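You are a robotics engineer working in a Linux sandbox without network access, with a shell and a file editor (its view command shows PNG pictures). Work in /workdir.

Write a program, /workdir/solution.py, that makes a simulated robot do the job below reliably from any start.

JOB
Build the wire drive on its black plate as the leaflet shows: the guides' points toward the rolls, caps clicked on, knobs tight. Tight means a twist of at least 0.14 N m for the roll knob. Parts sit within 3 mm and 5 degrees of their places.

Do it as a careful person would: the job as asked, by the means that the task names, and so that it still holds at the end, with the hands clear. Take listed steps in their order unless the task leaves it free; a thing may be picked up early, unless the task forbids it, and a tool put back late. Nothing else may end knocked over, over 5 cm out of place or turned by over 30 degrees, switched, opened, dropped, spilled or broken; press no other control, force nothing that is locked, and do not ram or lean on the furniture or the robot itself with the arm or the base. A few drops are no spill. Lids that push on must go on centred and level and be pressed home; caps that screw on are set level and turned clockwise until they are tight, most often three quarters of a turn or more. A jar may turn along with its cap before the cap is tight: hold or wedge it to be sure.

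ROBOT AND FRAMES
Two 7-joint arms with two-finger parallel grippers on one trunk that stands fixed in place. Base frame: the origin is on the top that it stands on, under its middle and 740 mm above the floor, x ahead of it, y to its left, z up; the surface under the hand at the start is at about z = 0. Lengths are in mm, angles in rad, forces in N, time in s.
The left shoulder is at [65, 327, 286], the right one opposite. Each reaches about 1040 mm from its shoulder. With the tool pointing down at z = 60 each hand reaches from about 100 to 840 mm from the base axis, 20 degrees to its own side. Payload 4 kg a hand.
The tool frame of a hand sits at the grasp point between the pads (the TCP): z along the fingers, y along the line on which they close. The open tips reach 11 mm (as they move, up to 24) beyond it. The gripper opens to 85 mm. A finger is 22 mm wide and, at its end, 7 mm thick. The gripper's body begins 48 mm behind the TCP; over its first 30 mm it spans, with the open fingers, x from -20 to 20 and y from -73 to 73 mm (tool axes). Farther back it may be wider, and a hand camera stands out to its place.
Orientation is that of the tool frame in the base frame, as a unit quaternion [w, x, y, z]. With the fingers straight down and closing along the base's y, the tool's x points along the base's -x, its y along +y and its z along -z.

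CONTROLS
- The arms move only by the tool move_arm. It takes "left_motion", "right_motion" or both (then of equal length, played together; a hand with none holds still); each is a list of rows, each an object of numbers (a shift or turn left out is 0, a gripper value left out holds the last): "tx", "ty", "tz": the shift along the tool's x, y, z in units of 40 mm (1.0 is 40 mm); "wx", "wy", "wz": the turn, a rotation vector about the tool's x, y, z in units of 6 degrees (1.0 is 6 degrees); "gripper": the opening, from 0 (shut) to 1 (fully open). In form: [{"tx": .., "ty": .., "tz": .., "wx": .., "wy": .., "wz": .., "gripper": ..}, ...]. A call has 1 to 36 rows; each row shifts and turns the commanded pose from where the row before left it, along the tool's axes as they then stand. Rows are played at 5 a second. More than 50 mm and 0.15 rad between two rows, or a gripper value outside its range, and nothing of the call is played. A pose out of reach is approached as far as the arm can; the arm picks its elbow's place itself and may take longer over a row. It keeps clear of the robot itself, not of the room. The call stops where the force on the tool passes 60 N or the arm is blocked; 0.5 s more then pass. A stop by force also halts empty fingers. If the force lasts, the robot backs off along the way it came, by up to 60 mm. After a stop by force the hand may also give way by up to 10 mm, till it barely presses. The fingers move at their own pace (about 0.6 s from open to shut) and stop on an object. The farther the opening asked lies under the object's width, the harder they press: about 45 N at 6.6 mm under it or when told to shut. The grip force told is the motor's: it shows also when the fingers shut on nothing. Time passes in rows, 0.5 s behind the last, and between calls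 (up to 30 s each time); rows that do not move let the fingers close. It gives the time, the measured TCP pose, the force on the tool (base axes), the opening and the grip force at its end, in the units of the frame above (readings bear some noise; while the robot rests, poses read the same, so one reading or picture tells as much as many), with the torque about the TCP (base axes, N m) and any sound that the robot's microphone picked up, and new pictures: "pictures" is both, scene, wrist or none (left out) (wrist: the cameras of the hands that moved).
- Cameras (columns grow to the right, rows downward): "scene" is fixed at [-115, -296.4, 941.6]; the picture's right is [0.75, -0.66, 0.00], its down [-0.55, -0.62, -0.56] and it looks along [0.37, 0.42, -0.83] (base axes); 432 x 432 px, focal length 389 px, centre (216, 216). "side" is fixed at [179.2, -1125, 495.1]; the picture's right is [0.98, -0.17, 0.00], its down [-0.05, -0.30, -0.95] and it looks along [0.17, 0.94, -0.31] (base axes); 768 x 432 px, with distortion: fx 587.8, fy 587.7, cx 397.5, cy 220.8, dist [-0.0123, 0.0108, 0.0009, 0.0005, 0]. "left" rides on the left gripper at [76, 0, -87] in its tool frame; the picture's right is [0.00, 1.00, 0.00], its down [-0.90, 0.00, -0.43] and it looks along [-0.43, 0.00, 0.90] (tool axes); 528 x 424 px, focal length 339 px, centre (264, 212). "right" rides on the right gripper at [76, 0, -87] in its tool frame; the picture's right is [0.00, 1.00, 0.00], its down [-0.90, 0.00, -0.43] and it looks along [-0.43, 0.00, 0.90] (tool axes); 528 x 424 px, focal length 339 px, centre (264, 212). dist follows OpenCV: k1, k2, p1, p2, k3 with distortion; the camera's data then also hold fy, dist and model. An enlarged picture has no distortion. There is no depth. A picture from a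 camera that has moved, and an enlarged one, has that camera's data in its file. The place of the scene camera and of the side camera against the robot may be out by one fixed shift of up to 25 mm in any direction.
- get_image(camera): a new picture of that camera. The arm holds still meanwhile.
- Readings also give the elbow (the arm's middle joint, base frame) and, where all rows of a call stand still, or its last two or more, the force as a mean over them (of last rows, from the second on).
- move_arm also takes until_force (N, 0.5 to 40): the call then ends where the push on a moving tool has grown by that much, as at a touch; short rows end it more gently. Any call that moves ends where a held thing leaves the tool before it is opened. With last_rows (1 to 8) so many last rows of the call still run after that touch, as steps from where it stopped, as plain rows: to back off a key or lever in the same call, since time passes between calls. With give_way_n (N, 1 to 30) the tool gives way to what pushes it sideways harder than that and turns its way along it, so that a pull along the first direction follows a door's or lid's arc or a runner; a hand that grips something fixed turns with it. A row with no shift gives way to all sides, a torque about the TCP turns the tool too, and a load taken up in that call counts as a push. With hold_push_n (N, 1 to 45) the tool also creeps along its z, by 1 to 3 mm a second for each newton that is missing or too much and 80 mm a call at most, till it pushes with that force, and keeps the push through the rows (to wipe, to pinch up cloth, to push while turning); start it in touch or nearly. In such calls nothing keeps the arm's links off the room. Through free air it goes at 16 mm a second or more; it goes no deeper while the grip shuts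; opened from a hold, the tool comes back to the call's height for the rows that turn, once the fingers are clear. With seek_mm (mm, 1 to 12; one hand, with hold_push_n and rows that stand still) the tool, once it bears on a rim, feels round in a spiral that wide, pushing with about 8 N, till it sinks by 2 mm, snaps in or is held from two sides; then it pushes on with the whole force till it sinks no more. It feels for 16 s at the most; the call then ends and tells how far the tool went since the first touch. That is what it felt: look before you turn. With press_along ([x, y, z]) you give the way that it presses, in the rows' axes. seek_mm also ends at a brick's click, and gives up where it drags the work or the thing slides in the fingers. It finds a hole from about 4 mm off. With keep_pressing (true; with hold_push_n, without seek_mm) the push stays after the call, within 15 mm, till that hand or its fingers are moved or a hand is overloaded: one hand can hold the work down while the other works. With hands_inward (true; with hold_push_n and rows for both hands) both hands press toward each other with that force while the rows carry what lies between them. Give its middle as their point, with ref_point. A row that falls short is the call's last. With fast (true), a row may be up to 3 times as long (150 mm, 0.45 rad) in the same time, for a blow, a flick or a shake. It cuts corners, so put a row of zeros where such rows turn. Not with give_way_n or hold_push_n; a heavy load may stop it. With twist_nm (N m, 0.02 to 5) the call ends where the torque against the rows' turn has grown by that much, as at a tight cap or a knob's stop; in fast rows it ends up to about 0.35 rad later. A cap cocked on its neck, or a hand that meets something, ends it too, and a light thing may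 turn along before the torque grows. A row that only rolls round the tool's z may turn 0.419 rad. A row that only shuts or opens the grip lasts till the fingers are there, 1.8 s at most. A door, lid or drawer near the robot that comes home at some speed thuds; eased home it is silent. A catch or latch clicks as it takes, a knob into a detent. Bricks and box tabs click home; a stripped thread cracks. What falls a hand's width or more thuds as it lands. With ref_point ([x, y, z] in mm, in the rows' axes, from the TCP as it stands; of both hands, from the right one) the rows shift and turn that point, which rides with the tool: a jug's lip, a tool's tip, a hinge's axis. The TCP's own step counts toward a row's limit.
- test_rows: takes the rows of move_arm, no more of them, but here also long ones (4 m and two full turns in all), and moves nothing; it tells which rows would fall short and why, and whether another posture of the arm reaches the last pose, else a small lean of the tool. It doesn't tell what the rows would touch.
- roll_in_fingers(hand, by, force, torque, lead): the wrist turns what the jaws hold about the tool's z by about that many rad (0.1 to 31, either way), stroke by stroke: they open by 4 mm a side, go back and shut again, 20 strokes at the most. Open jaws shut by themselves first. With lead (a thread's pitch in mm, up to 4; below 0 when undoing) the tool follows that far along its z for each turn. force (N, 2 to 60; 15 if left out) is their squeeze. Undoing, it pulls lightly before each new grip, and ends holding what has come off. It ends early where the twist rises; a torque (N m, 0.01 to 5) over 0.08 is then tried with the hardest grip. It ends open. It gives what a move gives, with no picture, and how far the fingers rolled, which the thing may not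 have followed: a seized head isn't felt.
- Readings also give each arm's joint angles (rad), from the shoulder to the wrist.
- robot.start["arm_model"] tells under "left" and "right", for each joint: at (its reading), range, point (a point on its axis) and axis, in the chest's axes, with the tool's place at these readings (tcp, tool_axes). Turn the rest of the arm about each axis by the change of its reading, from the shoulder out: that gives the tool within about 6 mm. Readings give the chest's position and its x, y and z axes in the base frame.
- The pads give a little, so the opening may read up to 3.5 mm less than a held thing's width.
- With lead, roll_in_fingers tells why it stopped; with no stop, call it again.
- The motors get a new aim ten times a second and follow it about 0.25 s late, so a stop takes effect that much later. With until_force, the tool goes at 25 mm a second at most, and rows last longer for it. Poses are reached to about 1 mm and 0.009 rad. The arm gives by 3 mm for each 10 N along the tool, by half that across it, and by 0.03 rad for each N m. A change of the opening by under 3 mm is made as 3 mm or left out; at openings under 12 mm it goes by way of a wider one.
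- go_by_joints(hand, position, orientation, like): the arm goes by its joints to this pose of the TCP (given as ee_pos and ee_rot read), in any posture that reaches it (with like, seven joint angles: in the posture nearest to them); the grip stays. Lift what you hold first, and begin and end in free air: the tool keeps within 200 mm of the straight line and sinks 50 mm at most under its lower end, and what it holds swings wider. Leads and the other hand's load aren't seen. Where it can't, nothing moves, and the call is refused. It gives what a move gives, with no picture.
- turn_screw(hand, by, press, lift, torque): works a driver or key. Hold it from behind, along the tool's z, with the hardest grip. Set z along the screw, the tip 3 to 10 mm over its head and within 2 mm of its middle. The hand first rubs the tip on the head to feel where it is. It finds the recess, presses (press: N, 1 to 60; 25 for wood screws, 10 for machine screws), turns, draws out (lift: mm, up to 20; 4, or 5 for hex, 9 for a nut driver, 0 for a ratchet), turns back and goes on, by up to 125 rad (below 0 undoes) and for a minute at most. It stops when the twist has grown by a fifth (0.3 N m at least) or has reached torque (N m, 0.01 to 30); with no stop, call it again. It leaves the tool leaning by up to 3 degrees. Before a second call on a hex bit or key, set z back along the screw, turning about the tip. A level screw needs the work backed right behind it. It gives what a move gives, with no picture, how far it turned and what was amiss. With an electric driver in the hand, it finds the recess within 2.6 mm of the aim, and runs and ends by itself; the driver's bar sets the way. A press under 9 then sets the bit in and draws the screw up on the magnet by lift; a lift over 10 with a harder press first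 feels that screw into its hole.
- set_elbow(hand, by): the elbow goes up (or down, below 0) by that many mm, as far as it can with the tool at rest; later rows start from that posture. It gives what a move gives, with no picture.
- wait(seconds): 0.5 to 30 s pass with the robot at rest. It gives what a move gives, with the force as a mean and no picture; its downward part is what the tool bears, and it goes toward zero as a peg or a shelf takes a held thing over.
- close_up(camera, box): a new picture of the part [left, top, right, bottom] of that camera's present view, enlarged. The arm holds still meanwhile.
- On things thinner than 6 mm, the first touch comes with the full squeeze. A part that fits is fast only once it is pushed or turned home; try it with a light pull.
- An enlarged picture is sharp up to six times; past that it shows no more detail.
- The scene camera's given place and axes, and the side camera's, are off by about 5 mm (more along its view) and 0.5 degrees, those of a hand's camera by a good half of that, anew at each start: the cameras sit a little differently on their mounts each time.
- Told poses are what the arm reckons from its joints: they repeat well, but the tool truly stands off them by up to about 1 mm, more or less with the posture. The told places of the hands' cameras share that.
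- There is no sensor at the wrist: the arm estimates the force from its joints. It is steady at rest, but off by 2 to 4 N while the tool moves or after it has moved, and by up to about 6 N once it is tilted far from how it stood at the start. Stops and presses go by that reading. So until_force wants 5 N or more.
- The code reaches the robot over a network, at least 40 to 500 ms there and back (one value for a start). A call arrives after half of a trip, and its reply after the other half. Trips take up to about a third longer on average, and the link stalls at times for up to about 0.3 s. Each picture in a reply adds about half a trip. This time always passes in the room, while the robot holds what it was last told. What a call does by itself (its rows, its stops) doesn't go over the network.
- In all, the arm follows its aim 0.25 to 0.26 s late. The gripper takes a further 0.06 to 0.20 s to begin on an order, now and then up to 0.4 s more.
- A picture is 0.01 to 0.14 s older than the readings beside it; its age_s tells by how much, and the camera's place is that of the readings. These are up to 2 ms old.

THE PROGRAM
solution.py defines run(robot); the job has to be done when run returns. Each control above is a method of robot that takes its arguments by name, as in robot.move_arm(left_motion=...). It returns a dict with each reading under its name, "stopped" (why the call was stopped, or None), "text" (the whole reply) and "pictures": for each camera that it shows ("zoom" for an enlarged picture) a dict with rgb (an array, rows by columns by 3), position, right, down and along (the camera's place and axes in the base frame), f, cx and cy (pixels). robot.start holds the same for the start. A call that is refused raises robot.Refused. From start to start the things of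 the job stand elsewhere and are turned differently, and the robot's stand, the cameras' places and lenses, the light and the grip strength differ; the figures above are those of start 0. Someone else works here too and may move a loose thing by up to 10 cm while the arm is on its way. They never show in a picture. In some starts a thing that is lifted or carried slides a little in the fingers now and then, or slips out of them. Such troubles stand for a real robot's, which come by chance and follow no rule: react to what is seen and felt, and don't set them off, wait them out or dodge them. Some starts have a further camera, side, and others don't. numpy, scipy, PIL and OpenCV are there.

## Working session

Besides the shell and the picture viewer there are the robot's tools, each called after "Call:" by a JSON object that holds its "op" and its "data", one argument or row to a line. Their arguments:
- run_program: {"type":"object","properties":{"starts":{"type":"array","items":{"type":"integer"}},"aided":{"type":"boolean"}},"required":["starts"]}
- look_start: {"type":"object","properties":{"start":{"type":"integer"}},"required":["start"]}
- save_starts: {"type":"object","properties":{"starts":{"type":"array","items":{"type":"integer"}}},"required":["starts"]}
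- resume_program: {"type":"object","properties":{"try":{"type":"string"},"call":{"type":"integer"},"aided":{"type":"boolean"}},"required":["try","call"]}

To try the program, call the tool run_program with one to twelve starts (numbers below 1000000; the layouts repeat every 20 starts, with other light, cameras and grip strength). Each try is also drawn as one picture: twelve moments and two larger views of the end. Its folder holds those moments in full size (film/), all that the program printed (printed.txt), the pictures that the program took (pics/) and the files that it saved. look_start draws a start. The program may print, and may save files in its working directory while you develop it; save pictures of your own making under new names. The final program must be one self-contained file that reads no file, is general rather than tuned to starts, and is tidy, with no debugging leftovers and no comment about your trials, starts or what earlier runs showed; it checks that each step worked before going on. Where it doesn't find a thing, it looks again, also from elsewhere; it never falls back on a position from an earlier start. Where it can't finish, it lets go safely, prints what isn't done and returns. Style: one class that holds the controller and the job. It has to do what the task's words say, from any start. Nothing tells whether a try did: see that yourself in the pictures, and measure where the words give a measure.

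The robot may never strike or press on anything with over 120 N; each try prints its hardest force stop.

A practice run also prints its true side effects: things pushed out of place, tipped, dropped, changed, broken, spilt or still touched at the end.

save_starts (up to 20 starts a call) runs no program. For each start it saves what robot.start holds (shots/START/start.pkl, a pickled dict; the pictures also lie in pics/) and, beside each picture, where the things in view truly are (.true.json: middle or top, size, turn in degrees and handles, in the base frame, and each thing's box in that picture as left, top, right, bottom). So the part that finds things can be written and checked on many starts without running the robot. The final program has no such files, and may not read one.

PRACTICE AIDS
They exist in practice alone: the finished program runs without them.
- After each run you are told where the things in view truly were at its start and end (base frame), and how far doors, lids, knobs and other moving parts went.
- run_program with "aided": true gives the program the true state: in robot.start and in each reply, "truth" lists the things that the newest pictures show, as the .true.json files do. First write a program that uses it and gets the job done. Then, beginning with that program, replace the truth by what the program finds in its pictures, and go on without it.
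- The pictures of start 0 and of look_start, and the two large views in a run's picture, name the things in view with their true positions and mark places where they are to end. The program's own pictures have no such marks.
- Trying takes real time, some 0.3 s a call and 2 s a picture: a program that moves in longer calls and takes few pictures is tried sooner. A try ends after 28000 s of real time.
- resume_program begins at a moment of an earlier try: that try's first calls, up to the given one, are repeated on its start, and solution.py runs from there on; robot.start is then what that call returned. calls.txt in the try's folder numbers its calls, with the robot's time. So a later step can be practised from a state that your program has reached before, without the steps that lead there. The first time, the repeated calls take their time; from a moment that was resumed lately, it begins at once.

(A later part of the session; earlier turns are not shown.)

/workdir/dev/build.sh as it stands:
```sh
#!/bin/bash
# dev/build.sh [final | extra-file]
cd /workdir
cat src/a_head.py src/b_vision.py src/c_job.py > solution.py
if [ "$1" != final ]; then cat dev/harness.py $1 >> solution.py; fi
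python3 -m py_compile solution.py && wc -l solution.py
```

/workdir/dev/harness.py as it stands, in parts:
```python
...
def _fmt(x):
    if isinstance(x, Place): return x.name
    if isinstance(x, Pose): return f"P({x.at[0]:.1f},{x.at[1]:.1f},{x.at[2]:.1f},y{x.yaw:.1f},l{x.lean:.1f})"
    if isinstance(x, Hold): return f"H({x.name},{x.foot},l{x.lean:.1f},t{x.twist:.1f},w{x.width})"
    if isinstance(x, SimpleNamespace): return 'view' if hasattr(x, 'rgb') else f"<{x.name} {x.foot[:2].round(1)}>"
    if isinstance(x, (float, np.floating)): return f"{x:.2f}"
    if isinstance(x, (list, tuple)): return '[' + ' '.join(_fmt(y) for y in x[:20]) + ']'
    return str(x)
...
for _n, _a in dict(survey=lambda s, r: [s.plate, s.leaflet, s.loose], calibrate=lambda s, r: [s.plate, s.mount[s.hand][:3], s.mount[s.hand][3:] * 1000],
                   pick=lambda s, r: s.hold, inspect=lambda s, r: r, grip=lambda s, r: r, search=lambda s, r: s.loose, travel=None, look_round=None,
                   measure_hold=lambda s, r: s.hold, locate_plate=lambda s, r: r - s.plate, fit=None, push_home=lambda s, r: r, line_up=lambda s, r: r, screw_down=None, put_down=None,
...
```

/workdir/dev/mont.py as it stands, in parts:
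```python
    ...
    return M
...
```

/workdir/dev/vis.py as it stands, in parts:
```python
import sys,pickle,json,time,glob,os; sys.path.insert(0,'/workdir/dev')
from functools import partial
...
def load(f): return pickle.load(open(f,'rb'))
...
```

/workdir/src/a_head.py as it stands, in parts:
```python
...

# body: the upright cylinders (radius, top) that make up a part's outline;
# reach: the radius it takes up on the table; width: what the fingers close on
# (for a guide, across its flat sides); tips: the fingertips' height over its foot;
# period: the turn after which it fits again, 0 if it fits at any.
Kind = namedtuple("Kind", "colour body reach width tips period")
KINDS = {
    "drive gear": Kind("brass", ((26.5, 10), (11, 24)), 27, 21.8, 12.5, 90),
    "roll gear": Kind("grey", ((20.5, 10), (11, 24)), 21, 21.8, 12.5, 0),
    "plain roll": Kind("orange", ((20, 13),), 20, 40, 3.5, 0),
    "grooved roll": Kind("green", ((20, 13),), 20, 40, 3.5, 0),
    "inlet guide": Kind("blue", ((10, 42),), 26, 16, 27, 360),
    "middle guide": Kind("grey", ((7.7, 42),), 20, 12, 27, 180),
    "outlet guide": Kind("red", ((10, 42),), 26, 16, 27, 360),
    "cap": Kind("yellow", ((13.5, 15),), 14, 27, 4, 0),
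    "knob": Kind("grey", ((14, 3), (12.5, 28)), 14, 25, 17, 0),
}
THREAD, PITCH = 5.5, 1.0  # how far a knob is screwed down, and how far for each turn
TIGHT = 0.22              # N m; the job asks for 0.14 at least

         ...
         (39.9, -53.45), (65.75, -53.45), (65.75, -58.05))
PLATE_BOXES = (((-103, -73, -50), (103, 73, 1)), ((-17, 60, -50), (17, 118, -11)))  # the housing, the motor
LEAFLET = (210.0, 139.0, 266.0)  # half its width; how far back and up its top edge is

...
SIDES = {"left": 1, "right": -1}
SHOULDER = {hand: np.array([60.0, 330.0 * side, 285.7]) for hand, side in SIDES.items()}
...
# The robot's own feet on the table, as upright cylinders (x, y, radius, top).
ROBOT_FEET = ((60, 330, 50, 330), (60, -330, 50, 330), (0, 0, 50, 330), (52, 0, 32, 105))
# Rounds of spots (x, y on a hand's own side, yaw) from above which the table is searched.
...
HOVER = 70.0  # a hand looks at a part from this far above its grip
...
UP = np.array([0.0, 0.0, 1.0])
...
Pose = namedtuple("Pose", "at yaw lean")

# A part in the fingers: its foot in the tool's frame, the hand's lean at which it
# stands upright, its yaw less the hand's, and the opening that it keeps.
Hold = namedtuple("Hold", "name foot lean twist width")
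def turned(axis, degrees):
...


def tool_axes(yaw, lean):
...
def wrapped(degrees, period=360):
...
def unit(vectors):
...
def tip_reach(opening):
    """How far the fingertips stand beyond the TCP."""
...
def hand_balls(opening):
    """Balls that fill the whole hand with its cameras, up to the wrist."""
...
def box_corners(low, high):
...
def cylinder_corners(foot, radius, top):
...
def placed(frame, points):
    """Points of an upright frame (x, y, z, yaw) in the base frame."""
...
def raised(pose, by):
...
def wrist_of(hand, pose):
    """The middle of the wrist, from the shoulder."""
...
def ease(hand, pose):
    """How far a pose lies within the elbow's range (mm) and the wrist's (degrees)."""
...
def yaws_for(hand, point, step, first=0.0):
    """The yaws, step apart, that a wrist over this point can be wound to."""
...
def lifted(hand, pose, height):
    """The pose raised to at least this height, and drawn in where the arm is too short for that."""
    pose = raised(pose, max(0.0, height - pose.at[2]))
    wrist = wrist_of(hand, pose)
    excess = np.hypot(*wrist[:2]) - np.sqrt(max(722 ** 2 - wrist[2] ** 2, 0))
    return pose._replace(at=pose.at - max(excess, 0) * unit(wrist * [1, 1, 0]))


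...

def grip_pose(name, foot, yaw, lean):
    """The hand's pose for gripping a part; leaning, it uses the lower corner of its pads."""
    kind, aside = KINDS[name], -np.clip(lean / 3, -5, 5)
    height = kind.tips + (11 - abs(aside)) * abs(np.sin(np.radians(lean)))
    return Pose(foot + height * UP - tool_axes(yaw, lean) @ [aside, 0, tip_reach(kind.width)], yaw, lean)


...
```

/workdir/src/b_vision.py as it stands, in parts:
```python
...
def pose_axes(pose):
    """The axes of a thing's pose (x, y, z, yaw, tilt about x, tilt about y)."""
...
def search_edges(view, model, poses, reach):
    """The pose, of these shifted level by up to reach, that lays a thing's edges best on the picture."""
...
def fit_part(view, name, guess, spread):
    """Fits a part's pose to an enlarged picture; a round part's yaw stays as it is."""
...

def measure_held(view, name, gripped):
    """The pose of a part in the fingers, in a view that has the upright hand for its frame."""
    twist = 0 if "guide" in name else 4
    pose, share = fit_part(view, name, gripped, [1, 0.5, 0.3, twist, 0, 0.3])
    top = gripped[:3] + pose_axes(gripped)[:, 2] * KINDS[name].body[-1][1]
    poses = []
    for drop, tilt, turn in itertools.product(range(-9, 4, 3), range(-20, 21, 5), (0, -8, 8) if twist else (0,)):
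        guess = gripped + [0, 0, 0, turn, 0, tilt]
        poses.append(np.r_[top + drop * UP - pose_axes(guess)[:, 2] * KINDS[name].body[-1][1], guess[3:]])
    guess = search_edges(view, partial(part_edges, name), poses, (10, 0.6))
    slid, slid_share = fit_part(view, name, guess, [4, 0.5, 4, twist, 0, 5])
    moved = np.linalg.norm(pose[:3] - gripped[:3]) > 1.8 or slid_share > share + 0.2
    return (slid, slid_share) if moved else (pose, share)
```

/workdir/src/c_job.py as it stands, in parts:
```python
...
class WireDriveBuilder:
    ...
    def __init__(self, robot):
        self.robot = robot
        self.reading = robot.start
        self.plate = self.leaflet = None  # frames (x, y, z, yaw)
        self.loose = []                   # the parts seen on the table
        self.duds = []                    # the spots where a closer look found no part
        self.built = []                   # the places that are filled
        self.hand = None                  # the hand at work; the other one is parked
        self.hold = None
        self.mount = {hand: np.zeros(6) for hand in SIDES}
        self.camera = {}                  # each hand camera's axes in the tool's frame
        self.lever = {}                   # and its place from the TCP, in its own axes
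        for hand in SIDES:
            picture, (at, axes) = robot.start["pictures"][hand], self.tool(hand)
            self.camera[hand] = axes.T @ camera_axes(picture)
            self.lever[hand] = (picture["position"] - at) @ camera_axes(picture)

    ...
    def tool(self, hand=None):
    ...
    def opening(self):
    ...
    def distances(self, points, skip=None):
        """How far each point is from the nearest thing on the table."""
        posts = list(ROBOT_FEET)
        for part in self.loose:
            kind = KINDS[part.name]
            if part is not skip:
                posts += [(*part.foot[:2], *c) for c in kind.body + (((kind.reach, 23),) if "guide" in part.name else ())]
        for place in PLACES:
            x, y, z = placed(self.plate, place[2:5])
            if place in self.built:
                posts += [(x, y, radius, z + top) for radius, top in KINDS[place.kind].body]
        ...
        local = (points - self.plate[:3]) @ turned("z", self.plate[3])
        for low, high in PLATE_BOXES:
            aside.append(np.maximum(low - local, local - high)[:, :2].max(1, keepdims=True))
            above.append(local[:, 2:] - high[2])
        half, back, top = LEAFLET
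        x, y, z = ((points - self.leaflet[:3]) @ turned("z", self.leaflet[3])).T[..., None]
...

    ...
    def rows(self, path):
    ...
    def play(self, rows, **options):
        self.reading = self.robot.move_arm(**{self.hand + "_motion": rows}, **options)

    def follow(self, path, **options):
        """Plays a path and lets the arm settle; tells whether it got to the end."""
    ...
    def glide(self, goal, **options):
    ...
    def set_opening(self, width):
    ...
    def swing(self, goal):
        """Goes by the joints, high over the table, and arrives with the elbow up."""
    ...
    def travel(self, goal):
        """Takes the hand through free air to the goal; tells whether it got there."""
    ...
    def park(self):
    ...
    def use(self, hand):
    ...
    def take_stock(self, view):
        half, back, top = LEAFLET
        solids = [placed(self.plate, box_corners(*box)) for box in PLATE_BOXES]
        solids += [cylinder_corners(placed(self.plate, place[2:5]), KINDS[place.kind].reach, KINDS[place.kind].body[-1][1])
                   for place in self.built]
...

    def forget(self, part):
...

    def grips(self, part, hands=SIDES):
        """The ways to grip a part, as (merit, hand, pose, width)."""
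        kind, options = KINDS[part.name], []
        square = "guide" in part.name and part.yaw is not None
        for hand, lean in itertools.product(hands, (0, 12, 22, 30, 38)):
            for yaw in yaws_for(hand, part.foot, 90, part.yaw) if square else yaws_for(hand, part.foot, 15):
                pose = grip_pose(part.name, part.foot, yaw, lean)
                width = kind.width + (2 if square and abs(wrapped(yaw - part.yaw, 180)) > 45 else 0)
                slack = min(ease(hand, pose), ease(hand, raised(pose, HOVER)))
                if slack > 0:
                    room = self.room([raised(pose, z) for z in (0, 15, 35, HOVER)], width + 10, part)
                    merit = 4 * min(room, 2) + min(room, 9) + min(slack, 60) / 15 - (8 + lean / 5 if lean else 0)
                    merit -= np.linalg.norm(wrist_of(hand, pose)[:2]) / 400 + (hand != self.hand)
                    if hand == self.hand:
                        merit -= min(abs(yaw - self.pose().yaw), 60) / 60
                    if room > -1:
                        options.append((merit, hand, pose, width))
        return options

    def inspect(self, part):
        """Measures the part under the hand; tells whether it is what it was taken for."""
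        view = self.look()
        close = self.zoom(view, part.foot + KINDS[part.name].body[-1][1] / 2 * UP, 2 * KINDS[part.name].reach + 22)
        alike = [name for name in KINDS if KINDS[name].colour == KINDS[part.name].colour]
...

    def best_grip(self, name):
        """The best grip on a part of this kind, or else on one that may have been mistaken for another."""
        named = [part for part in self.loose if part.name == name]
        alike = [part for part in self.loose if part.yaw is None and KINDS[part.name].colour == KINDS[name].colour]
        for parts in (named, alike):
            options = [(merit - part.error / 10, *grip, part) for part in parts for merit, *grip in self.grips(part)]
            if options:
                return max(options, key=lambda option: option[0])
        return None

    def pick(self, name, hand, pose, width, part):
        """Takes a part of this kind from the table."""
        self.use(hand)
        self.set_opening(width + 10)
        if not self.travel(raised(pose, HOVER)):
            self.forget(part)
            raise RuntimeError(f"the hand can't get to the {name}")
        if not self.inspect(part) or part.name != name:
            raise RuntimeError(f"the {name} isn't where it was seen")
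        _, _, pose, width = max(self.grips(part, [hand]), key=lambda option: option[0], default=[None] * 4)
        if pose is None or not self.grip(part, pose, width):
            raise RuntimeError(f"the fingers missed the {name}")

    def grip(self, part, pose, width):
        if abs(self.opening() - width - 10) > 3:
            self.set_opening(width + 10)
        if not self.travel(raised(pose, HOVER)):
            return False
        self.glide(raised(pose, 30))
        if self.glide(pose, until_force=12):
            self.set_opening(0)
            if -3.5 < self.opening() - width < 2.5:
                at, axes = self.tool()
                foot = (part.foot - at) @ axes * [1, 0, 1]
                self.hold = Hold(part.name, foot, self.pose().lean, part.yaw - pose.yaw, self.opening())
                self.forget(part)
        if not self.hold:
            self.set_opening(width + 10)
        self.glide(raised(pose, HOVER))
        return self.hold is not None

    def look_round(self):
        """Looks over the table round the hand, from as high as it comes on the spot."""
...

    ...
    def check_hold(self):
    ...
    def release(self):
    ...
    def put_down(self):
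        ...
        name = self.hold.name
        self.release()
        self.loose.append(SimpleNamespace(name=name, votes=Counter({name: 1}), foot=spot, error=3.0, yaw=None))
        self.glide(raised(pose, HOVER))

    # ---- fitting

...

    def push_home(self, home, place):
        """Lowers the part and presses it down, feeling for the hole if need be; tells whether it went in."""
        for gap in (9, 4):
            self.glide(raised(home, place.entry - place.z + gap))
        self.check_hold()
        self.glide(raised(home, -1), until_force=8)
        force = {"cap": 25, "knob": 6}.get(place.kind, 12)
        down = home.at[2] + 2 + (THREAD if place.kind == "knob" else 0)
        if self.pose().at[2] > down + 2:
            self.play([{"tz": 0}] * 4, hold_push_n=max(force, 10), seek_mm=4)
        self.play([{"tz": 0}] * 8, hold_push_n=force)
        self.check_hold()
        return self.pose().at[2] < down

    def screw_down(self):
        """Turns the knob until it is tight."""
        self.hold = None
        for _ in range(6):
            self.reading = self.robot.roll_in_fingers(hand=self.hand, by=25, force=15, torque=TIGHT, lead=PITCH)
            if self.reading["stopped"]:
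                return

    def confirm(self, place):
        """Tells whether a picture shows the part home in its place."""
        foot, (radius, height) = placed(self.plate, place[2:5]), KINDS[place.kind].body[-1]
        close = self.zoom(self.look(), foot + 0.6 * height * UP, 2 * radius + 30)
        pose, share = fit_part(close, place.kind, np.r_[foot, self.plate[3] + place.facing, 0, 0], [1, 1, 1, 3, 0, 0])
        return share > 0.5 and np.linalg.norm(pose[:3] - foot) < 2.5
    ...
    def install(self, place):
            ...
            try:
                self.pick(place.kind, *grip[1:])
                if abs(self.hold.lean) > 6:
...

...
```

```bash
cd /workdir; for s in 1 4; do grep -n "can't get to the roll" -B14 -A42 runs/013_start$s/log.txt | sed 's/ j [-0-9. ]*//' | grep -vE "get_image|close_up|fit_edges" | cut -c1-210 | head -48; done
```

```text
295- 147  254.2       = True
296- 147  254.2 INSTALL back right gear
297- 147  254.2   PICK roll gear right P(156.1,288.9,38.6,y-75.0,l22.0) 21.80 <roll gear [155. 293.]>
298- 148  257.6     > move l 8  [415.1 23.8 345.1] F [1.4 0.9 -0.7] w 30.0
299- 149  262.7     > go_b l 0  [249.8 540.4 344.7] F [2.1 -0.5 0.4] w 30.0
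300- 150  264.1     > move r 1  [250.1 -539.8 345.2] F [0.7 0.1 0.5] w 33.3
301- 150  264.1     TRAVEL P(156.1,288.9,108.6,y-75.0,l22.0)
302- 151  271.1       > go_b r 0  [155.8 288.9 345.3] F [1.5 -1.5 -0.5] w 33.3
303- 152  273.1       > move r 9  [155.6 289.1 154.7] F [0.9 -1.6 0.2] w 33.3{'right hand out of reach, approached as far as the arm can': 'row 6 (row 6: the arm would meet the other arm; short by 13.0 mm and 0
304- 153  275.3       > move r 7  [154.8 288.7 345.1] F [1.4 -1.8 1.7] w 33.3
305- 154  276.2       > go_b r 0  [156.1 288.9 344.7] F [0.8 -1.9 1.5] w 33.3
306- 155  278.2       > move r 9  [155.8 289.3 155.5] F [1.9 -1.9 0.5] w 33.3{'right hand out of reach, approached as far as the arm can': 'row 6 (row 6: the arm would meet the other arm; short by 13.0 mm and 0
307- 155  278.2     FORGET <roll gear [155. 293.]>
308: 155  278.2     !! the hand can't get to the roll gear
309- 155  278.2   RECOVER
310- 155  278.2     LOOK_ROUND
311- 155  278.2       TRAVEL P(154.7,259.8,229.2,y-90.0,l25.0)
312- 156  280.0         > move r 5  [154.6 259.9 229.2] F [1.0 -1.7 0.2] w 33.3
314- 157  280.0   PICK roll gear right P(155.9,286.9,38.6,y-75.0,l22.0) 21.80 <roll gear [154.8 291. ]>
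315- 158  281.6     > move r 1  [154.5 259.9 228.9] F [0.9 -1.7 0.3] w 33.3
316- 158  281.6     TRAVEL P(155.9,286.9,108.6,y-75.0,l22.0)
317- 159  283.5       > move r 6  [155.9 286.2 108.5] F [0.9 -1.2 0.2] w 33.3
318- 159  283.5     INSPECT <roll gear [154.8 291. ]>
324- 161  283.5       = True
325- 161  283.5     GRIP <roll gear [156.6 290.3]> P(157.7,286.2,38.6,y-75.0,l22.0) 21.80
326- 161  283.5       TRAVEL P(157.7,286.2,108.6,y-75.0,l22.0)
327- 162  286.3         > move r 3  [157.7 286.8 108.8] F [0.2 -0.9 0.3] w 33.3
328- 163  287.8       > move r 4  [157.9 286.0 68.5] F [1.3 -1.0 1.5] w 33.3
329- 164  290.2       > move r 3 {'until_force': 12} [157.2 285.3 37.8] F [0.6 -1.0 1.2] w 33.3
330- 165  291.6       > move r 1  [157.3 285.5 38.2] F [0.7 -0.9 1.5] w 21.6
331- 165  291.6       FORGET <roll gear [156.6 290.3]>
332- 166  293.1       > move r 4  [157.7 286.9 108.2] F [1.2 0.5 -0.5] w 21.6
333- 166  293.1       = True
334- 166  293.1     = H(roll gear,[-9.92  0.   37.2 ],l22.1,t75.0,w21.6)
335- 166  293.1   PUT_DOWN
336- 166  293.1     TRAVEL P(162.4,235.9,108.2,y-60.0,l22.1)
337- 167  294.9       > move r 5  [162.5 236.0 109.3] F [0.4 -0.3 -1.2] w 21.6
339- 168  294.9     MEASURE_HOLD view
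343- 169  294.9       = H(roll gear,[-10.08   0.11  37.21],l22.1,t75.0,w21.6)
344- 169  294.9     TRAVEL P(162.2,235.9,108.3,y-60.0,l22.1)
345- 170  297.5       > move r 3  [161.4 234.9 108.0] F [-0.4 -0.5 -0.3] w 21.6
346- 171  299.0     > move r 4  [162.6 236.4 51.5] F [2.0 -0.9 -1.1] w 21.6
347- 172  300.8     > move r 3 {'until_force': 6} [162.3 236.3 38.1] F [1.5 -1.2 1.6] w 21.6{'stopped': 'stopped in row 3 (right hand): the force on the tool changed by as muc'}
348- 173  302.4     > move r 1  [162.3 236.3 38.1] F [1.7 -0.8 1.1] w 30.0
349- 174  304.0     > move r 4  [161.6 235.5 108.9] F [1.2 -1.6 0.2] w 30.0
350- 174  304.0   PICK roll gear right P(160.0,240.0,36.2,y-105.0,l0.0) 21.80 <roll gear [160. 240.]>
288- 147  258.8       = True
289- 147  258.8 INSTALL back right gear
290- 147  258.8   PICK roll gear right P(154.3,295.1,38.5,y-90.0,l30.0) 21.80 <roll gear [154.3 302.6]>
291- 148  262.3     > move l 8  [415.0 26.5 344.9] F [0.7 -1.6 0.2] w 28.8
292- 149  267.7     > go_b l 0  [249.8 540.2 345.4] F [0.1 0.3 0.4] w 28.8
293- 150  268.6     > move r 1  [250.1 -539.7 345.5] F [0.8 2.9 -1.6] w 30.4
294- 150  268.6     TRAVEL P(154.3,295.1,108.5,y-90.0,l30.0)
295- 151  275.7       > go_b r 0  [154.2 295.8 344.7] F [2.5 -1.7 -0.5] w 30.4
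296- 152  276.9       > move r 9  [154.6 295.1 301.9] F [1.1 -1.7 1.5] w 30.4{'right hand out of reach, approached as far as the arm can': 'row 2 (row 2: the arm would meet the other arm; short by 24.0 mm and 0
297- 153  278.4       > move r 4  [154.1 294.5 345.1] F [1.7 2.0 -2.0] w 30.4
298- 154  279.4       > go_b r 0  [154.2 294.5 344.9] F [1.6 1.9 -2.0] w 30.4
299- 155  280.6       > move r 9  [154.1 295.1 301.5] F [0.5 -0.3 1.4] w 30.4{'right hand out of reach, approached as far as the arm can': 'row 2 (row 2: the arm would meet the other arm; short by 24.0 mm and 0
300- 155  280.6     FORGET <roll gear [154.3 302.6]>
301: 155  280.6     !! the hand can't get to the roll gear
302- 155  280.6   RECOVER
303- 155  280.6     LOOK_ROUND
304- 155  280.6       TRAVEL P(152.7,265.8,229.0,y-90.0,l25.0)
305- 156  281.6         > move r 4  [154.3 295.3 300.3] F [0.3 0.1 1.9] w 30.4{'right hand out of reach, approached as far as the arm can': 'row 1 (row 1: the arm would meet the other arm; short by 38.0 mm and 
306- 157  283.1         > move r 4  [154.5 294.4 345.0] F [-0.1 -0.3 2.1] w 30.4
307- 158  284.6         > go_b r 0  [152.8 265.6 345.2] F [1.4 1.4 -0.5] w 30.4
308- 159  286.5         > move r 6  [153.3 265.8 228.7] F [0.4 1.6 -1.3] w 30.4
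310- 160  286.5   PICK roll gear right P(154.8,295.0,38.5,y-90.0,l30.0) 21.80 <roll gear [154.8 302.5]>
311- 161  288.1     > move r 1  [153.3 265.9 228.7] F [0.3 1.5 -1.3] w 30.4
312- 161  288.1     TRAVEL P(154.8,295.0,108.5,y-90.0,l30.0)
313- 162  290.1       > move r 6  [155.4 294.9 108.5] F [0.2 -1.5 1.0] w 30.4
314- 162  290.1     INSPECT <roll gear [154.8 302.5]>
320- 164  290.1       = True
321- 164  290.1     GRIP <roll gear [156.4 302.4]> P(157.5,298.3,38.6,y-75.0,l22.0) 21.80
322- 164  290.1       TRAVEL P(157.5,298.3,108.6,y-75.0,l22.0)
323- 165  292.7         > move r 5  [153.7 297.2 108.7] F [0.9 -2.3 -0.7] w 30.4{'right hand out of reach, approached as far as the arm can': 'row 2 (row 2: the arm would meet the other arm; short by 1.0 mm and
324- 166  294.3       > move r 4  [158.1 297.5 68.3] F [1.3 -0.7 0.4] w 30.4
325- 167  296.7       > move r 3 {'until_force': 12} [156.9 298.7 38.4] F [-0.6 -1.1 1.4] w 30.4
326- 168  297.9       > move r 1  [156.7 298.7 38.6] F [-0.8 -1.0 1.6] w 22.1
327- 168  297.9       FORGET <roll gear [156.4 302.4]>
328- 169  299.0       > move r 4  [157.7 297.8 82.5] F [0.3 0.9 -1.9] w 22.1{'right hand out of reach, approached as far as the arm can': 'row 2 (row 2: the arm would meet the other arm; short by 25.0 mm and 0'
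329- 169  299.0       = True
330- 169  299.0     = H(roll gear,[-10.83   0.    37.23],l21.6,t75.0,w22.1)
331- 169  299.0   PUT_DOWN
332- 169  299.0     TRAVEL P(161.8,236.9,108.6,y-60.0,l21.6)
333- 170  300.9       > move r 5  [162.0 237.0 109.9] F [0.9 0.2 -1.6] w 22.1
335- 171  300.9     MEASURE_HOLD view
339- 172  300.9       = H(roll gear,[-10.4    0.31  37.28],l21.6,t75.0,w22.1)
340- 172  300.9     TRAVEL P(161.8,236.3,108.5,y-60.0,l21.6)
341- 173  303.6       > move r 3  [162.0 237.2 108.3] F [2.0 0.2 -0.9] w 22.1
342- 174  305.1     > move r 4  [161.4 235.6 52.6] F [2.7 -0.3 -0.1] w 22.1
343- 175  307.0     > move r 3 {'until_force': 6} [161.4 236.7 38.3] F [1.1 -0.5 2.6] w 22.1
```

```bash
cd /workdir; cat > /tmp/x1.py <<'E'
_MAIN = '''
rng=np.random.default_rng(0); out=[]
r=b.robot._r
for b.hand in SIDES:
    b.glide(raised(b.pose(),70)); b.park()
for hand,col,n in (('right','left',420),('left','right',200),('left','left',150)):
    b.use(hand); s=SIDES[hand]
    own=hand==col
    b.swing(Pose(np.array([300.,170.*SIDES[col] if not own else 330.*s,345.]),(-60.*SIDES[col] if not own else 30.*s),15.))
    b.play([{"gripper":0.4}]*2)
    k=0
    while k<n:
        a=rng.uniform(-110,40)*SIDES[col]; d=rng.uniform(85,210)
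        at=SHOULDER[col]*[1,1,0]+turned('z',a)@[d,0,rng.choice([36,70,110,150,200,260,345])]
        pose=Pose(at,rng.choice(yaws_for(hand,at,15)),float(rng.choice([0,12,22,30,38])))
        if ease(hand,pose)<5 or abs(pose.yaw-b.pose().yaw)>170: continue
        B=hand_balls(34); c=at+B[:,:3]@tool_axes(pose.yaw,pose.lean).T
        gap=(np.hypot(np.hypot(*(c-SHOULDER[col])[:,:2].T),np.maximum(c[:,2]-330,0))-B[:,3]).min()
        if not 45<gap<120: continue
        k+=1
        t=r.test_rows(**{hand+'_motion':b.rows([pose])})['text']
        out.append((hand,col,tuple(pose),t))
_pk.dump(out,open('tests.pkl','wb'))
'''
E
dev/build.sh /tmp/x1.py; python3 - <<'E'
import pickle
rec=pickle.load(open('/workdir/runs/013_start4/rec.pkl','rb'))
import pprint
am=rec[0][2]['arm_model']['left']
pprint.pprint(am,width=200)
E
```

```text
1297 solution.py
{'at': [-0.11048, 0.3372, -0.72902, 1.59209, 0.23073, 1.30097, 2.48727],
 'axis': [[0.0, 0.0, -1.0], [-0.1102, 0.9939, 0.0], [0.3289, 0.0365, 0.9437], [0.5426, 0.8105, -0.2204], [0.7658, -0.5852, -0.2668], [0.6072, 0.7946, 0.0], [-0.0002, 0.0002, -1.0]],
 'point': [[60.0, 330.0, -128.3], [59.4, 335.3, 0.0], [127.9, 349.4, 198.6], [193.6, 351.9, 398.5], [349.8, 224.7, 344.3], [430.8, 162.6, 316.0], [430.7, 162.5, 148.6]],
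 'range': [[-3.05433, 3.05433], [-2.19911, 2.19911], [-3.05433, 3.05433], [0.03491, 2.53073], [-3.05433, 3.05433], [-2.04204, 2.04204], [-3.05433, 3.05433]],
 'slides': [False, False, False, False, False, False, False],
 'tcp': [430.6, 162.5, 6.5],
 'tool_axes': [[-1.0, -0.0018, 0.0002], [-0.0018, 1.0, 0.0002], [-0.0002, 0.0002, -1.0]]}
```

Call:
{"op": "run_program", "data": {
  "starts": [4]
}}

```text
start 4: the program ran to its end; ended at 254 s after 781 calls; force stops 0; side effects: none; picture: runs/014_start4/film.png
truly, at the start (base frame, mm): drive gear middle [310.0, 277.0, 12.0], turned -169.0 degrees; roll gear middle [257.0, -164.0, 12.0], turned 165.0 degrees; grooved feed roll middle [207.0, -246.0, 7.0], turned -31.0 degrees; roll gear middle [266.0, 109.0, 12.0], turned -73.0 degrees; grooved feed roll middle [409.0, -163.0, 7.0], turned -16.0 degrees; roll gear middle [249.0, 42.0, 12.0], turned 160.0 degrees; plain feed roll middle [514.0, -339.0, 7.0], turned -150.0 degrees; roll gear middle [154.0, 302.0, 12.0], turned 78.0 degrees; plain feed roll middle [392.0, -308.0, 7.0], turned -176.0 degrees; inlet wire guide middle [327.0, 142.0, 21.0], turned 60.0 degrees; middle wire guide middle [392.0, 130.0, 21.0], turned 32.0 degrees; outlet wire guide middle [466.0, 33.0, 21.0], turned 96.0 degrees; roll knob middle [276.0, -241.0, 14.0], turned -45.0 degrees; roll knob middle [494.0, -66.0, 14.0], turned -138.0 degrees; axle cap middle [258.0, -344.0, 8.0], turned -97.0 degrees; axle cap middle [449.0, -249.0, 8.0], turned -158.0 degrees
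truly, at the end (base frame, mm): drive gear middle [310.0, 277.0, 12.0], turned -169.0 degrees; roll gear middle [257.0, -164.0, 12.0], turned 165.0 degrees; grooved feed roll middle [207.0, -246.0, 7.0], turned -31.0 degrees; roll gear middle [266.0, 109.0, 12.0], turned -73.0 degrees; grooved feed roll middle [409.0, -163.0, 7.0], turned -16.0 degrees; roll gear middle [249.0, 42.0, 12.0], turned 160.0 degrees; plain feed roll middle [514.0, -339.0, 7.0], turned -150.0 degrees; roll gear middle [154.0, 302.0, 12.0], turned 78.0 degrees; plain feed roll middle [392.0, -308.0, 7.0], turned -176.0 degrees; inlet wire guide middle [327.0, 142.0, 21.0], turned 60.0 degrees; middle wire guide middle [392.0, 130.0, 21.0], turned 32.0 degrees; outlet wire guide middle [466.0, 33.0, 21.0], turned 96.0 degrees; roll knob middle [276.0, -241.0, 14.0], turned -45.0 degrees; roll knob middle [494.0, -66.0, 14.0], turned -138.0 degrees; axle cap middle [258.0, -344.0, 8.0], turned -97.0 degrees; axle cap middle [449.0, -249.0, 8.0], turned -158.0 degrees
calls 11 t 213.2 cpu 2 troubles []
```

```bash
cd /workdir; cat > /tmp/a1.py <<'E'
import sys; sys.path.insert(0,'/workdir/dev')
from vis import *
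import re
T=load('/workdir/runs/014_start4/tests.pkl')
c=Counter(re.sub(r'[-0-9.]+','#',t[3])[:220] for t in T)
for k,v in c.most_common(12): print(v,repr(k))
E
python3 /tmp/a1.py
```

```text
670 'every row is in reach'
35 'right hand would fall short: row # (row #: the arm would meet the other arm; short by # mm and # rad; no clear posture reaches the last pose from here; it does with the tool turned by [#, #, #] rad about the base axes)'
16 'left hand would fall short: row # (row #: the arm would meet the other arm; short by # mm and # rad; no clear posture reaches the last pose from here; it does with the tool turned by [#, #, #] rad about the base axes)'
12 "right hand would fall short: row # (row #: the arm would meet the robot's body; short by # mm and # rad; no clear posture reaches the last pose from here; it does with the tool turned by [#, #, #] rad about the base axes"
12 "right hand would fall short: row # (row #: the arm would meet the robot's body; short by # mm and # rad; another posture of the arm reaches the last pose)"
8 "left hand would fall short: row # (row #: the arm would meet the robot's body; short by # mm and # rad; another posture of the arm reaches the last pose)"
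7 "left hand would fall short: row # (row #: the arm would meet the robot's body; short by # mm and # rad; no clear posture reaches the last pose from here; it does with the tool turned by [#, #, #] rad about the base axes)"
4 'right hand would fall short: row # (row #: the arm would meet the other arm; short by # mm and # rad; another posture of the arm reaches the last pose)'
2 'left hand would fall short: row # (row #: joint # at its end (# is at the shoulder); short by # mm and # rad; another posture of the arm reaches the last pose)'
1 "right hand would fall short: row # (row #: the arm would meet the robot's body; short by # mm and # rad; no clear posture reaches the last pose from here)"
1 'right hand would fall short: row # (row #: the arm would meet the other arm; short by # mm and # rad; no clear posture reaches the last pose from here)'
1 'right hand would fall short: row # (row #: joint # at its end (# is at the shoulder); short by # mm and # rad; no clear posture reaches the last pose from here; it does with the tool turned by [#, #, #] rad about the bas'
```

```bash
cd /workdir; cat > /tmp/a1.py <<'E'
import sys; sys.path.insert(0,'/workdir/dev')
from vis import *
import re
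T=load('/workdir/runs/014_start4/tests.pkl')
B=hand_balls(34)
def gap(col,pose,top=330,zc=None):
    c=pose.at+B[:,:3]@tool_axes(pose.yaw,pose.lean).T
    g=np.hypot(np.hypot(*(c-SHOULDER[col])[:,:2].T),np.maximum(c[:,2]-top,0))-B[:,3]
    k=g.argmin(); return g[k],c[k]-SHOULDER[col]*[1,1,0],B[k]
rows=[]
for hand,col,p,t in T:
    p=Pose(*p); g,c,b=gap(col,p)
    kind='ok' if 'every' in t else 'other' if 'other arm' in t else 'body' if 'body' in t else 'j'
    rows.append((hand,col,kind,g,c,b,p,t))
for key in (('right','left'),('left','right'),('left','left')):
    print(key)
    for lo in range(45,120,8):
        r=[x for x in rows if x[:2]==key and lo<=x[3]<lo+8]
        print('  ',lo,dict(Counter(x[2] for x in r)))
for x in sorted(rows,key=lambda x:-x[3]):
    if x[2] in('other','body') and x[3]>60: print(x[0],x[1],x[2],round(x[3]),x[4].round(),x[5],x[6].at.round(),x[6].yaw,x[6].lean,re.findall(r'short by ([0-9.]+)',x[7]),'another' in x[7])
E
python3 /tmp/a1.py
```

```text
('right', 'left')
   45 {'body': 9, 'other': 17, 'ok': 11}
   53 {'other': 11, 'ok': 34, 'body': 2}
   61 {'ok': 40, 'other': 2, 'body': 2}
   69 {'ok': 42, 'body': 2, 'other': 5}
   77 {'ok': 48, 'body': 1, 'other': 1}
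   85 {'ok': 43, 'other': 2}
   93 {'ok': 40, 'other': 1, 'body': 6}
   101 {'ok': 37, 'body': 2, 'other': 1, 'j': 1}
   109 {'ok': 39, 'body': 1}
   117 {'ok': 20}
('left', 'right')
   45 {'other': 13, 'body': 4, 'ok': 6}
   53 {'ok': 20, 'other': 2, 'body': 4}
   61 {'ok': 18, 'body': 1}
   69 {'ok': 20}
   77 {'ok': 27}
   85 {'ok': 20, 'other': 2, 'body': 1}
   93 {'ok': 10}
   101 {'ok': 19}
   109 {'ok': 24}
   117 {'ok': 9}
('left', 'left')
   45 {'ok': 3, 'body': 1}
   53 {'ok': 17, 'body': 1}
   61 {'ok': 15, 'body': 2}
   69 {'ok': 10}
   77 {'ok': 16, 'j': 1}
   85 {'ok': 20}
   93 {'ok': 20}
   101 {'ok': 14}
   109 {'ok': 17, 'body': 1}
   117 {'ok': 11, 'j': 1}
right left body 111 [ -26. -134.  240.] [  84.    0. -102.   26.] [ 23. 177. 110.] -120.0 30.0 ['34.0'] False
left left body 109 [ -54. -117.  207.] [  0. -53. -66.  20.] [ 39. 160. 150.] 180.0 30.0 ['179.0'] True
right left body 107 [  15. -110.  190.] [  7.2  -20.8   18.87   3.8 ] [ 78. 194. 200.] -135.0 38.0 ['27.0'] False
right left body 103 [ -65. -105.  122.] [  0. -53. -66.  20.] [ 48. 184.  70.] -165.0 38.0 ['77.0'] True
right left other 102 [ 60. -50. 436.] [ -44.    0. -116.   30.] [202. 302. 345.] -165.0 22.0 ['3.0'] False
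right left body 99 [   3. -119.  122.] [  0. -53. -66.  20.] [125. 185.  70.] -150.0 38.0 ['20.0'] True
right left other 99 [   4. -108.  374.] [  0.    33.   -29.33  18.  ] [ 35. 205. 345.] -60.0 0.0 ['45.0'] False
right left body 99 [ -21. -123.  202.] [  84.    0. -102.   26.] [ 38. 204.  70.] -120.0 38.0 ['36.0'] False
right left body 99 [ -26. -116.  171.] [  0. -53. -66.  20.] [ 59. 161. 110.] -180.0 22.0 ['16.0'] True
right left body 97 [  -5. -122.  202.] [  84.    0. -102.   26.] [ 53. 205.  70.] -120.0 38.0 ['23.0'] False
right left body 95 [ -37. -108.  257.] [  0. -53. -66.  20.] [ 41. 162. 200.] -195.0 30.0 ['31.0'] True
right left body 94 [ -5. -81. 423.] [ -44.    0. -116.   30.] [139. 201. 345.] -210.0 30.0 ['10.0'] False
right left other 92 [100. -18. 374.] [  0.   -33.   -29.33  18.  ] [166. 279. 345.] -180.0 12.0 ['21.0'] False
left right other 91 [ 61.  79. 374.] [  0.    33.   -29.33  18.  ] [ 153. -259.  345.] 75.0 0.0 ['4.0'] False
left right body 91 [-63.  92.  93.] [  0.  53. -66.  20.] [  15. -179.   36.] 195.0 30.0 ['120.0'] True
left right other 88 [ 38.  84. 328.] [ 7.2  20.8  18.87  3.8 ] [ 121. -247.  345.] 60.0 12.0 ['14.0'] False
right left other 87 [  8. -94. 374.] [  0.    33.   -29.33  18.  ] [ 39. 219. 345.] -60.0 0.0 ['64.0'] False
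right left body 84 [-71. -76. 122.] [  0. -53. -66.  20.] [ 15. 192.  70.] -195.0 38.0 ['132.0'] True
right left other 82 [-15. -85. 328.] [ 7.2  20.8  18.87  3.8 ] [ 28. 229. 345.] -75.0 12.0 ['62.0'] False
right left other 76 [ 45. -23. 423.] [ -44.    0. -116.   30.] [153. 391. 345.] -120.0 30.0 ['21.0'] False
right left body 76 [-46. -84. 207.] [  0. -53. -66.  20.] [ 32. 187. 150.] -195.0 30.0 ['25.0'] True
right left other 74 [  34. -107.  373.] [   0.    0. -200.   46.] [181. 173. 200.] -210.0 30.0 ['6.0'] False
right left other 72 [  4. -75. 328.] [  7.2  -20.8   18.87   3.8 ] [ 87. 249. 345.] -75.0 12.0 ['36.0'] False
right left other 71 [ 41. -63. 328.] [ 7.2  20.8  18.87  3.8 ] [ 94. 245. 345.] -45.0 12.0 ['30.0'] False
right left other 71 [-40. -66. 374.] [  0.    33.   -29.33  18.  ] [ 29. 233. 345.] 15.0 0.0 ['15.0'] False
right left body 70 [  2. -74.  60.] [  7.2  -20.8   18.87   3.8 ] [ 65. 229.  70.] -135.0 38.0 ['12.0'] True
right left other 68 [ 22. -71. 374.] [  0.   -33.   -29.33  18.  ] [ 59. 236. 345.] -225.0 0.0 ['13.0'] False
right left body 68 [-15. -87. 202.] [  0. -53. -66.  20.] [ 86. 190. 150.] -180.0 38.0 ['26.0'] True
left right body 66 [ -0.  92. 280.] [  84.    0. -102.   26.] [  41. -228.  150.] 150.0 30.0 ['29.0'] True
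left left body 65 [-56. -65. 321.] [  0. -53. -66.  20.] [ 29. 212. 260.] 180.0 22.0 ['91.0'] True
left left body 65 [-24. -79. 372.] [  58.  -28. -164.   28.] [ 22. 218. 200.] 195.0 12.0 ['144.0'] True
right left body 64 [-20. -82.  93.] [  0. -53. -66.  20.] [ 42. 186.  36.] -210.0 30.0 ['82.0'] True
right left other 62 [  6. -92. 266.] [ -44.    0. -116.   30.] [ 28. 216. 150.] 30.0 0.0 ['72.0'] True
left right body 61 [-28.  82. 202.] [  84.    0. -102.   26.] [  30. -245.   70.] 120.0 38.0 ['72.0'] True
right left other 60 [ 32.  31. 397.] [  0. -53. -66.  20.] [158. 352. 345.] -135.0 38.0 ['19.0'] False
```

```bash
cd /workdir; python3 - <<'E'
import re
def sub(f,a,b,n=1):
    s=open(f).read(); assert s.count(a)>=1,(f,a); open(f,'w').write(s.replace(a,b) if n==0 else s.replace(a,b,n))
A,B,C='src/a_head.py','src/b_vision.py','src/c_job.py'
s=open(A).read()
i,j=s.index('# body: the upright'),s.index('THREAD, PITCH')
s=s[:i]+'''# body: the upright cylinders (radius, top) that make up a part's outline;
# reach: the radius it takes up on the table; width: what the fingers close on
# (for a guide, across its flat sides); tips: the fingertips' height over its foot,
# as a rule and where room is short; period: the turn after which it fits again,
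# 0 if it fits at any.
Kind = namedtuple("Kind", "colour body reach width tips period")
KINDS = {
    "drive gear": Kind("brass", ((26.5, 10), (11, 24)), 27, 21.8, (12.5, 16), 90),
    "roll gear": Kind("grey", ((20.5, 10), (11, 24)), 21, 21.8, (12.5, 16), 0),
    "plain roll": Kind("orange", ((20, 13),), 20, 40, (3.5, 5.5), 0),
    "grooved roll": Kind("green", ((20, 13),), 20, 40, (3.5, 3.5), 0),
    "inlet guide": Kind("blue", ((10, 42),), 26, 16, (27, 34), 360),
    "middle guide": Kind("grey", ((7.7, 42),), 20, 12, (27, 34), 180),
    "outlet guide": Kind("red", ((10, 42),), 26, 16, (27, 34), 360),
    "cap": Kind("yellow", ((13.5, 15),), 14, 27, (4, 6), 0),
    "knob": Kind("grey", ((14, 3), (12.5, 28)), 14, 25, (17, 20), 0),
}
'''+s[j:]
open(A,'w').write(s)
sub(A,'''PLATE_BOXES = (((-103, -73, -50), (103, 73, 1)), ((-17, 60, -50), (17, 118, -11)))  # the housing, the motor
''','''HOUSING = ((-101, -71, -50), (101, 71, 0.5))
MOTOR = (15.5, -22.0, 117.0)     # a cylinder along y: its radius, the z of its axis, the y of its end
''')
sub(A,"ROBOT_FEET = ((60, 330, 50, 330), (60, -330, 50, 330),","ROBOT_FEET = ((60, 330, 58, 330), (60, -330, 58, 330),")
sub(A,'''# A part in the fingers:''','''# A way to take a part: how good it is, the hand and its pose, the width that the
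# fingers close on and their opening before that.
Grip = namedtuple("Grip", "merit part hand pose width opening")

# A part in the fingers:''')
sub(A,'''    """The pose raised to at least this height, and drawn in where the arm is too short for that."""
    pose = raised(pose, max(0.0, height - pose.at[2]))
    wrist = wrist_of(hand, pose)
''','''    """The pose raised to at least this height, away from the other arm and drawn in to stay within reach."""
    pose = raised(pose, max(0.0, height - pose.at[2]))
    apart = (pose.at - SHOULDER[hand] * [1, -1, 1]) * [1, 1, 0]
    pose = pose._replace(at=pose.at + max(0.55 * pose.at[2] - np.linalg.norm(apart), 0) * unit(apart))
    wrist = wrist_of(hand, pose)
''')
sub(A,'''def grip_pose(name, foot, yaw, lean):
    """The hand's pose for gripping a part; leaning, it uses the lower corner of its pads."""
    kind, aside = KINDS[name], -np.clip(lean / 3, -5, 5)
    height = kind.tips + (11 - abs(aside)) * abs(np.sin(np.radians(lean)))
    return Pose(foot + height * UP - tool_axes(yaw, lean) @ [aside, 0, tip_reach(kind.width)], yaw, lean)
''','''def grip_pose(tips, width, yaw, lean):
    """The hand's pose with its fingertips closed on this point; leaning, it uses the lower corner of its pads."""
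    aside = -np.clip(lean / 3, -5, 5)
    tips = tips + (11 - abs(aside)) * abs(np.sin(np.radians(lean))) * UP
    return Pose(tips - tool_axes(yaw, lean) @ [aside, 0, tip_reach(width)], yaw, lean)
''')

s=open(B).read()
s=s[:s.index('def measure_held')]+'''def measure_held(view, name, gripped):
    """The pose of a part in the fingers, as it was gripped or slid down, in a view in the upright hand's frame."""
    twist = 0 if "guide" in name else 4
    pose, share = fit_part(view, name, gripped, [1, 0.5, 0.3, twist, 0, 0.3])
    lower = [gripped - np.r_[drop * pose_axes(gripped)[:, 2], 0, 0, 0] for drop in np.arange(1.5, 15, 0.75)]
    guess = search_edges(view, partial(part_edges, name), lower, (0, 0.6))
    slid, slid_share = fit_part(view, name, guess, [0.15, 0.5, 2, twist, 0, 1])
    stayed = abs(pose[0] - gripped[0]) < 1.2 and share > slid_share - 0.15
    return (pose, share) if stayed or share > slid_share + 0.15 else (slid, slid_share)
'''
open(B,'w').write(s)

sub(C,'''        self.built = []   ''','''        self.barred = []                  # the grips that a hand couldn't get to
        self.built = []   ''')
sub(C,'''        for low, high in PLATE_BOXES:
            aside.append(np.maximum(low - local, local - high)[:, :2].max(1, keepdims=True))
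            above.append(local[:, 2:] - high[2])
''','''        aside.append((abs(local) - HOUSING[1])[:, :2].max(1, keepdims=True))
        above.append(local[:, 2:] - HOUSING[1][2])
        radius, level, end = MOTOR
        aside.append(abs(local[:, 1:2]) - end + 60 * (local[:, 1:2] < 0))
        above.append(np.hypot(local[:, :1], np.maximum(local[:, 2:] - level, 0)) - radius)
''')
sub(C,'''        solids = [placed(self.plate, box_corners(*box)) for box in PLATE_BOXES]
''','''        radius, level, end = MOTOR
        motor = cylinder_corners(np.array([0, level, 0]), radius, end)[:, [0, 2, 1]]
        solids = [placed(self.plate, box_corners(*HOUSING) * 1.02), placed(self.plate, motor)]
''')
s=open(C).read()
i,j=s.index('    def grips(self'),s.index('    def inspect(self')
s=s[:i]+'''    def grips(self, part, hands=SIDES):
        """The ways to grip a part; where room is short, the fingers open less and take it higher up."""
        kind, options = KINDS[part.name], []
        square = "guide" in part.name and part.yaw is not None
        for hand, lean in itertools.product(hands, (0, 12, 22, 30, 38)):
            for yaw in yaws_for(hand, part.foot, 90, part.yaw) if square else yaws_for(hand, part.foot, 15):
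                width = kind.width + (2 if square and abs(wrapped(yaw - part.yaw, 180)) > 45 else 0)
                for tips, play in zip(kind.tips, (10, 5)):
                    pose = grip_pose(part.foot + tips * UP, width, yaw, lean)
                    slack = min(ease(hand, pose), ease(hand, raised(pose, HOVER)))
                    if slack < 0 or any(same_grip(grip, hand, pose) for grip in self.barred):
                        break
                    room = self.room([raised(pose, z) for z in (0, 15, 35, HOVER)], width + play, part)
                    merit = 4 * min(room, 2) + min(room, 9) + min(slack, 60) / 15 - (8 + lean / 5 if lean else 0)
                    merit -= np.linalg.norm(wrist_of(hand, pose)[:2]) / 400 + 1.2 * (10 - play) + part.error / 10
                    merit -= min(abs(yaw - self.pose().yaw), 60) / 60 if hand == self.hand else 1
                    if room > -2:
                        options.append(Grip(merit, part, hand, pose, width, width + play))
                    if room > 2:
                        break
        return options

'''+s[j:]
i,j=s.index('    def best_grip(self'),s.index('    def look_round(self')
s=s[:i]+'''    def best_grip(self, name):
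        """The best grip on a part of this kind, or else on one that may have been mistaken for another."""
        named = [part for part in self.loose if part.name == name]
        alike = [part for part in self.loose if part.yaw is None and KINDS[part.name].colour == KINDS[name].colour]
        return best_of(grip for part in named for grip in self.grips(part)) or \\
            best_of(grip for part in alike for grip in self.grips(part))

    def approach(self, grip):
        """Brings the open hand over the part."""
        self.use(grip.hand)
        if abs(self.opening() - grip.opening) > 3:
            self.set_opening(grip.opening)
        if not self.travel(raised(grip.pose, HOVER)):
            self.barred.append(grip)
            raise RuntimeError(f"the {grip.hand} hand can't get to the {grip.part.name} that way")

    def pick(self, name, grip):
        """Takes a part of this kind from the table."""
        self.approach(grip)
        part = grip.part
        if not self.inspect(part) or part.name != name:
            raise RuntimeError(f"the {name} isn't where it was seen")
        grip = best_of(self.grips(part, [self.hand]))
        if grip is None:
            raise RuntimeError(f"the {self.hand} hand has no room round the {name}")
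        self.approach(grip)
        self.glide(raised(grip.pose, 30))
        if self.glide(grip.pose, until_force=12):
            self.set_opening(0)
            if -3.5 < self.opening() - grip.width < 2.5:
                at, axes = self.tool()
                foot = (part.foot - at) @ axes * [1, 0, 1]
                self.hold = Hold(name, foot, self.pose().lean, part.yaw - grip.pose.yaw, self.opening())
                self.forget(part)
        if not self.hold:
            self.set_opening(grip.opening)
        self.glide(raised(grip.pose, HOVER))
        if not self.hold:
            raise RuntimeError(f"the fingers missed the {name}")
        self.check_hold()

'''+s[j:]
open(C,'w').write(s)
sub(C,"self.pick(place.kind, *grip[1:])","self.pick(place.kind, grip)")
open(A,'a').write('''

def same_grip(grip, hand, pose):
    near = np.linalg.norm(grip.pose.at - pose.at) < 30 and abs(grip.pose.yaw - pose.yaw) < 40
    return grip.hand == hand and near and abs(grip.pose.lean - pose.lean) < 15


def best_of(grips):
    return max(grips, key=lambda grip: grip.merit, default=None)
''')
s=open(C).read()
i,j=s.index('    def push_home(self'),s.index('    def screw_down(self')
s=s[:i]+'''    def push_home(self, home, place):
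        """Lowers the part and presses it down, feeling for the hole if need be; tells whether it went in."""
        for gap in (9, 4):
            self.glide(raised(home, place.entry - place.z + gap))
        self.check_hold()
        self.sounds = ""
        self.glide(raised(home, -1), until_force=8)
        force = {"cap": 18, "knob": 6}.get(place.kind, 12)
        down = home.at[2] + 2 + (THREAD if place.kind == "knob" else 0)
        if self.pose().at[2] > down + 2:
            self.play([{"tz": 0}] * 4, hold_push_n=max(force, 10), seek_mm=4)
        self.play([{"tz": 0}] * 8, hold_push_n=force)
        self.check_hold()
        return self.pose().at[2] < down

    def press_on(self, place):
        """Presses a cap from above with the shut fingers, until it clicks."""
        top = placed(self.plate, place[2:5]) + KINDS[place.kind].body[-1][1] * UP
        pose = grip_pose(top, 0, self.pose().yaw, 0)
        self.glide(raised(pose, 8))
        self.set_opening(0)
        self.glide(pose, until_force=8)
        self.play([{"tz": 0}] * 8, hold_push_n=40)
        self.glide(raised(pose, 8))
        self.set_opening(35)

'''+s[j:]
open(C,'w').write(s)
sub(C,'''        self.reading = self.robot.move_arm(**{self.hand + "_motion": rows}, **options)
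''','''        self.reading = self.robot.move_arm(**{self.hand + "_motion": rows}, **options)
        self.sounds += self.reading.get("heard") or ""
''')
sub(C,'''        self.hold = None
        self.mount''','''        self.hold = None
        self.sounds = ""                  # what was heard while the latest part went in
        self.mount''')
sub(C,'''            self.release()
        self.built.append(place)
''','''            self.release()
        if place.kind == "cap" and "snap" not in self.sounds:
            self.press_on(place)
        self.built.append(place)
''')
sub('dev/harness.py',"    if isinstance(x, Hold)","    if isinstance(x, Grip): return f'G({x.merit:.1f},{_fmt(x.part)},{x.hand},{_fmt(x.pose)},{x.width},{x.opening})'\n    if isinstance(x, Hold)")
sub('dev/harness.py',"grip=lambda s, r: r, ","press_on=None, ")
E
dev/build.sh
cat > /tmp/t1.py <<'E'
import sys; sys.path.insert(0,'/workdir/dev')
from vis import *
for r in ('012','013_start1','013_start2','013_start3','013_start4'):
    F=load(f'/workdir/data/fits_{r}.pkl')
    for f in F:
        if f['name']!='plate' and abs(f['spread'][2]-0.3)<1e-6:
            v=SimpleNamespace(**f['views'][0]); g=np.array(f['guess'],float)
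            pose,share=measure_held(v,f['name'],g)
            if abs(pose[2]-g[2])>0.5 or share<0.75 or abs(pose[0]-g[0])>0.9: print(r,f['n'],f['name'],pose-g,round(share,2),'first',(f['state'][:6]-g)[:3],round(f['share'],2))
E
python3 /tmp/t1.py
```

```text
1311 solution.py
013_start1 359 outlet guide [0.5  0.21 0.05 0.   0.   0.03] 0.61 first [0.5  0.21 0.05] 0.61
013_start2 254 inlet guide [-0.01  0.57 -4.65  0.    0.    0.07] 0.74 first [-0.1   0.24 -0.01] 0.22
013_start2 274 middle guide [-0.01  0.03 -0.78  0.    0.    0.59] 0.97 first [-0.36  0.05 -0.  ] 0.78
013_start2 297 outlet guide [-0.15  0.18 -0.02  0.    0.    0.01] 0.64 first [-0.15  0.18 -0.02] 0.64
013_start3 275 inlet guide [ 0.24  0.26 -0.01  0.    0.   -0.02] 0.73 first [ 0.24  0.26 -0.01] 0.73
013_start4 116 roll gear [-0.    0.56 -1.07  0.    0.   -0.07] 0.91 first [-0.68  0.33 -0.06] 0.75
013_start4 292 inlet guide [ 0.01 -0.39 -0.76  0.    0.    0.71] 0.89 first [ 0.12 -0.18  0.01] 0.68
```

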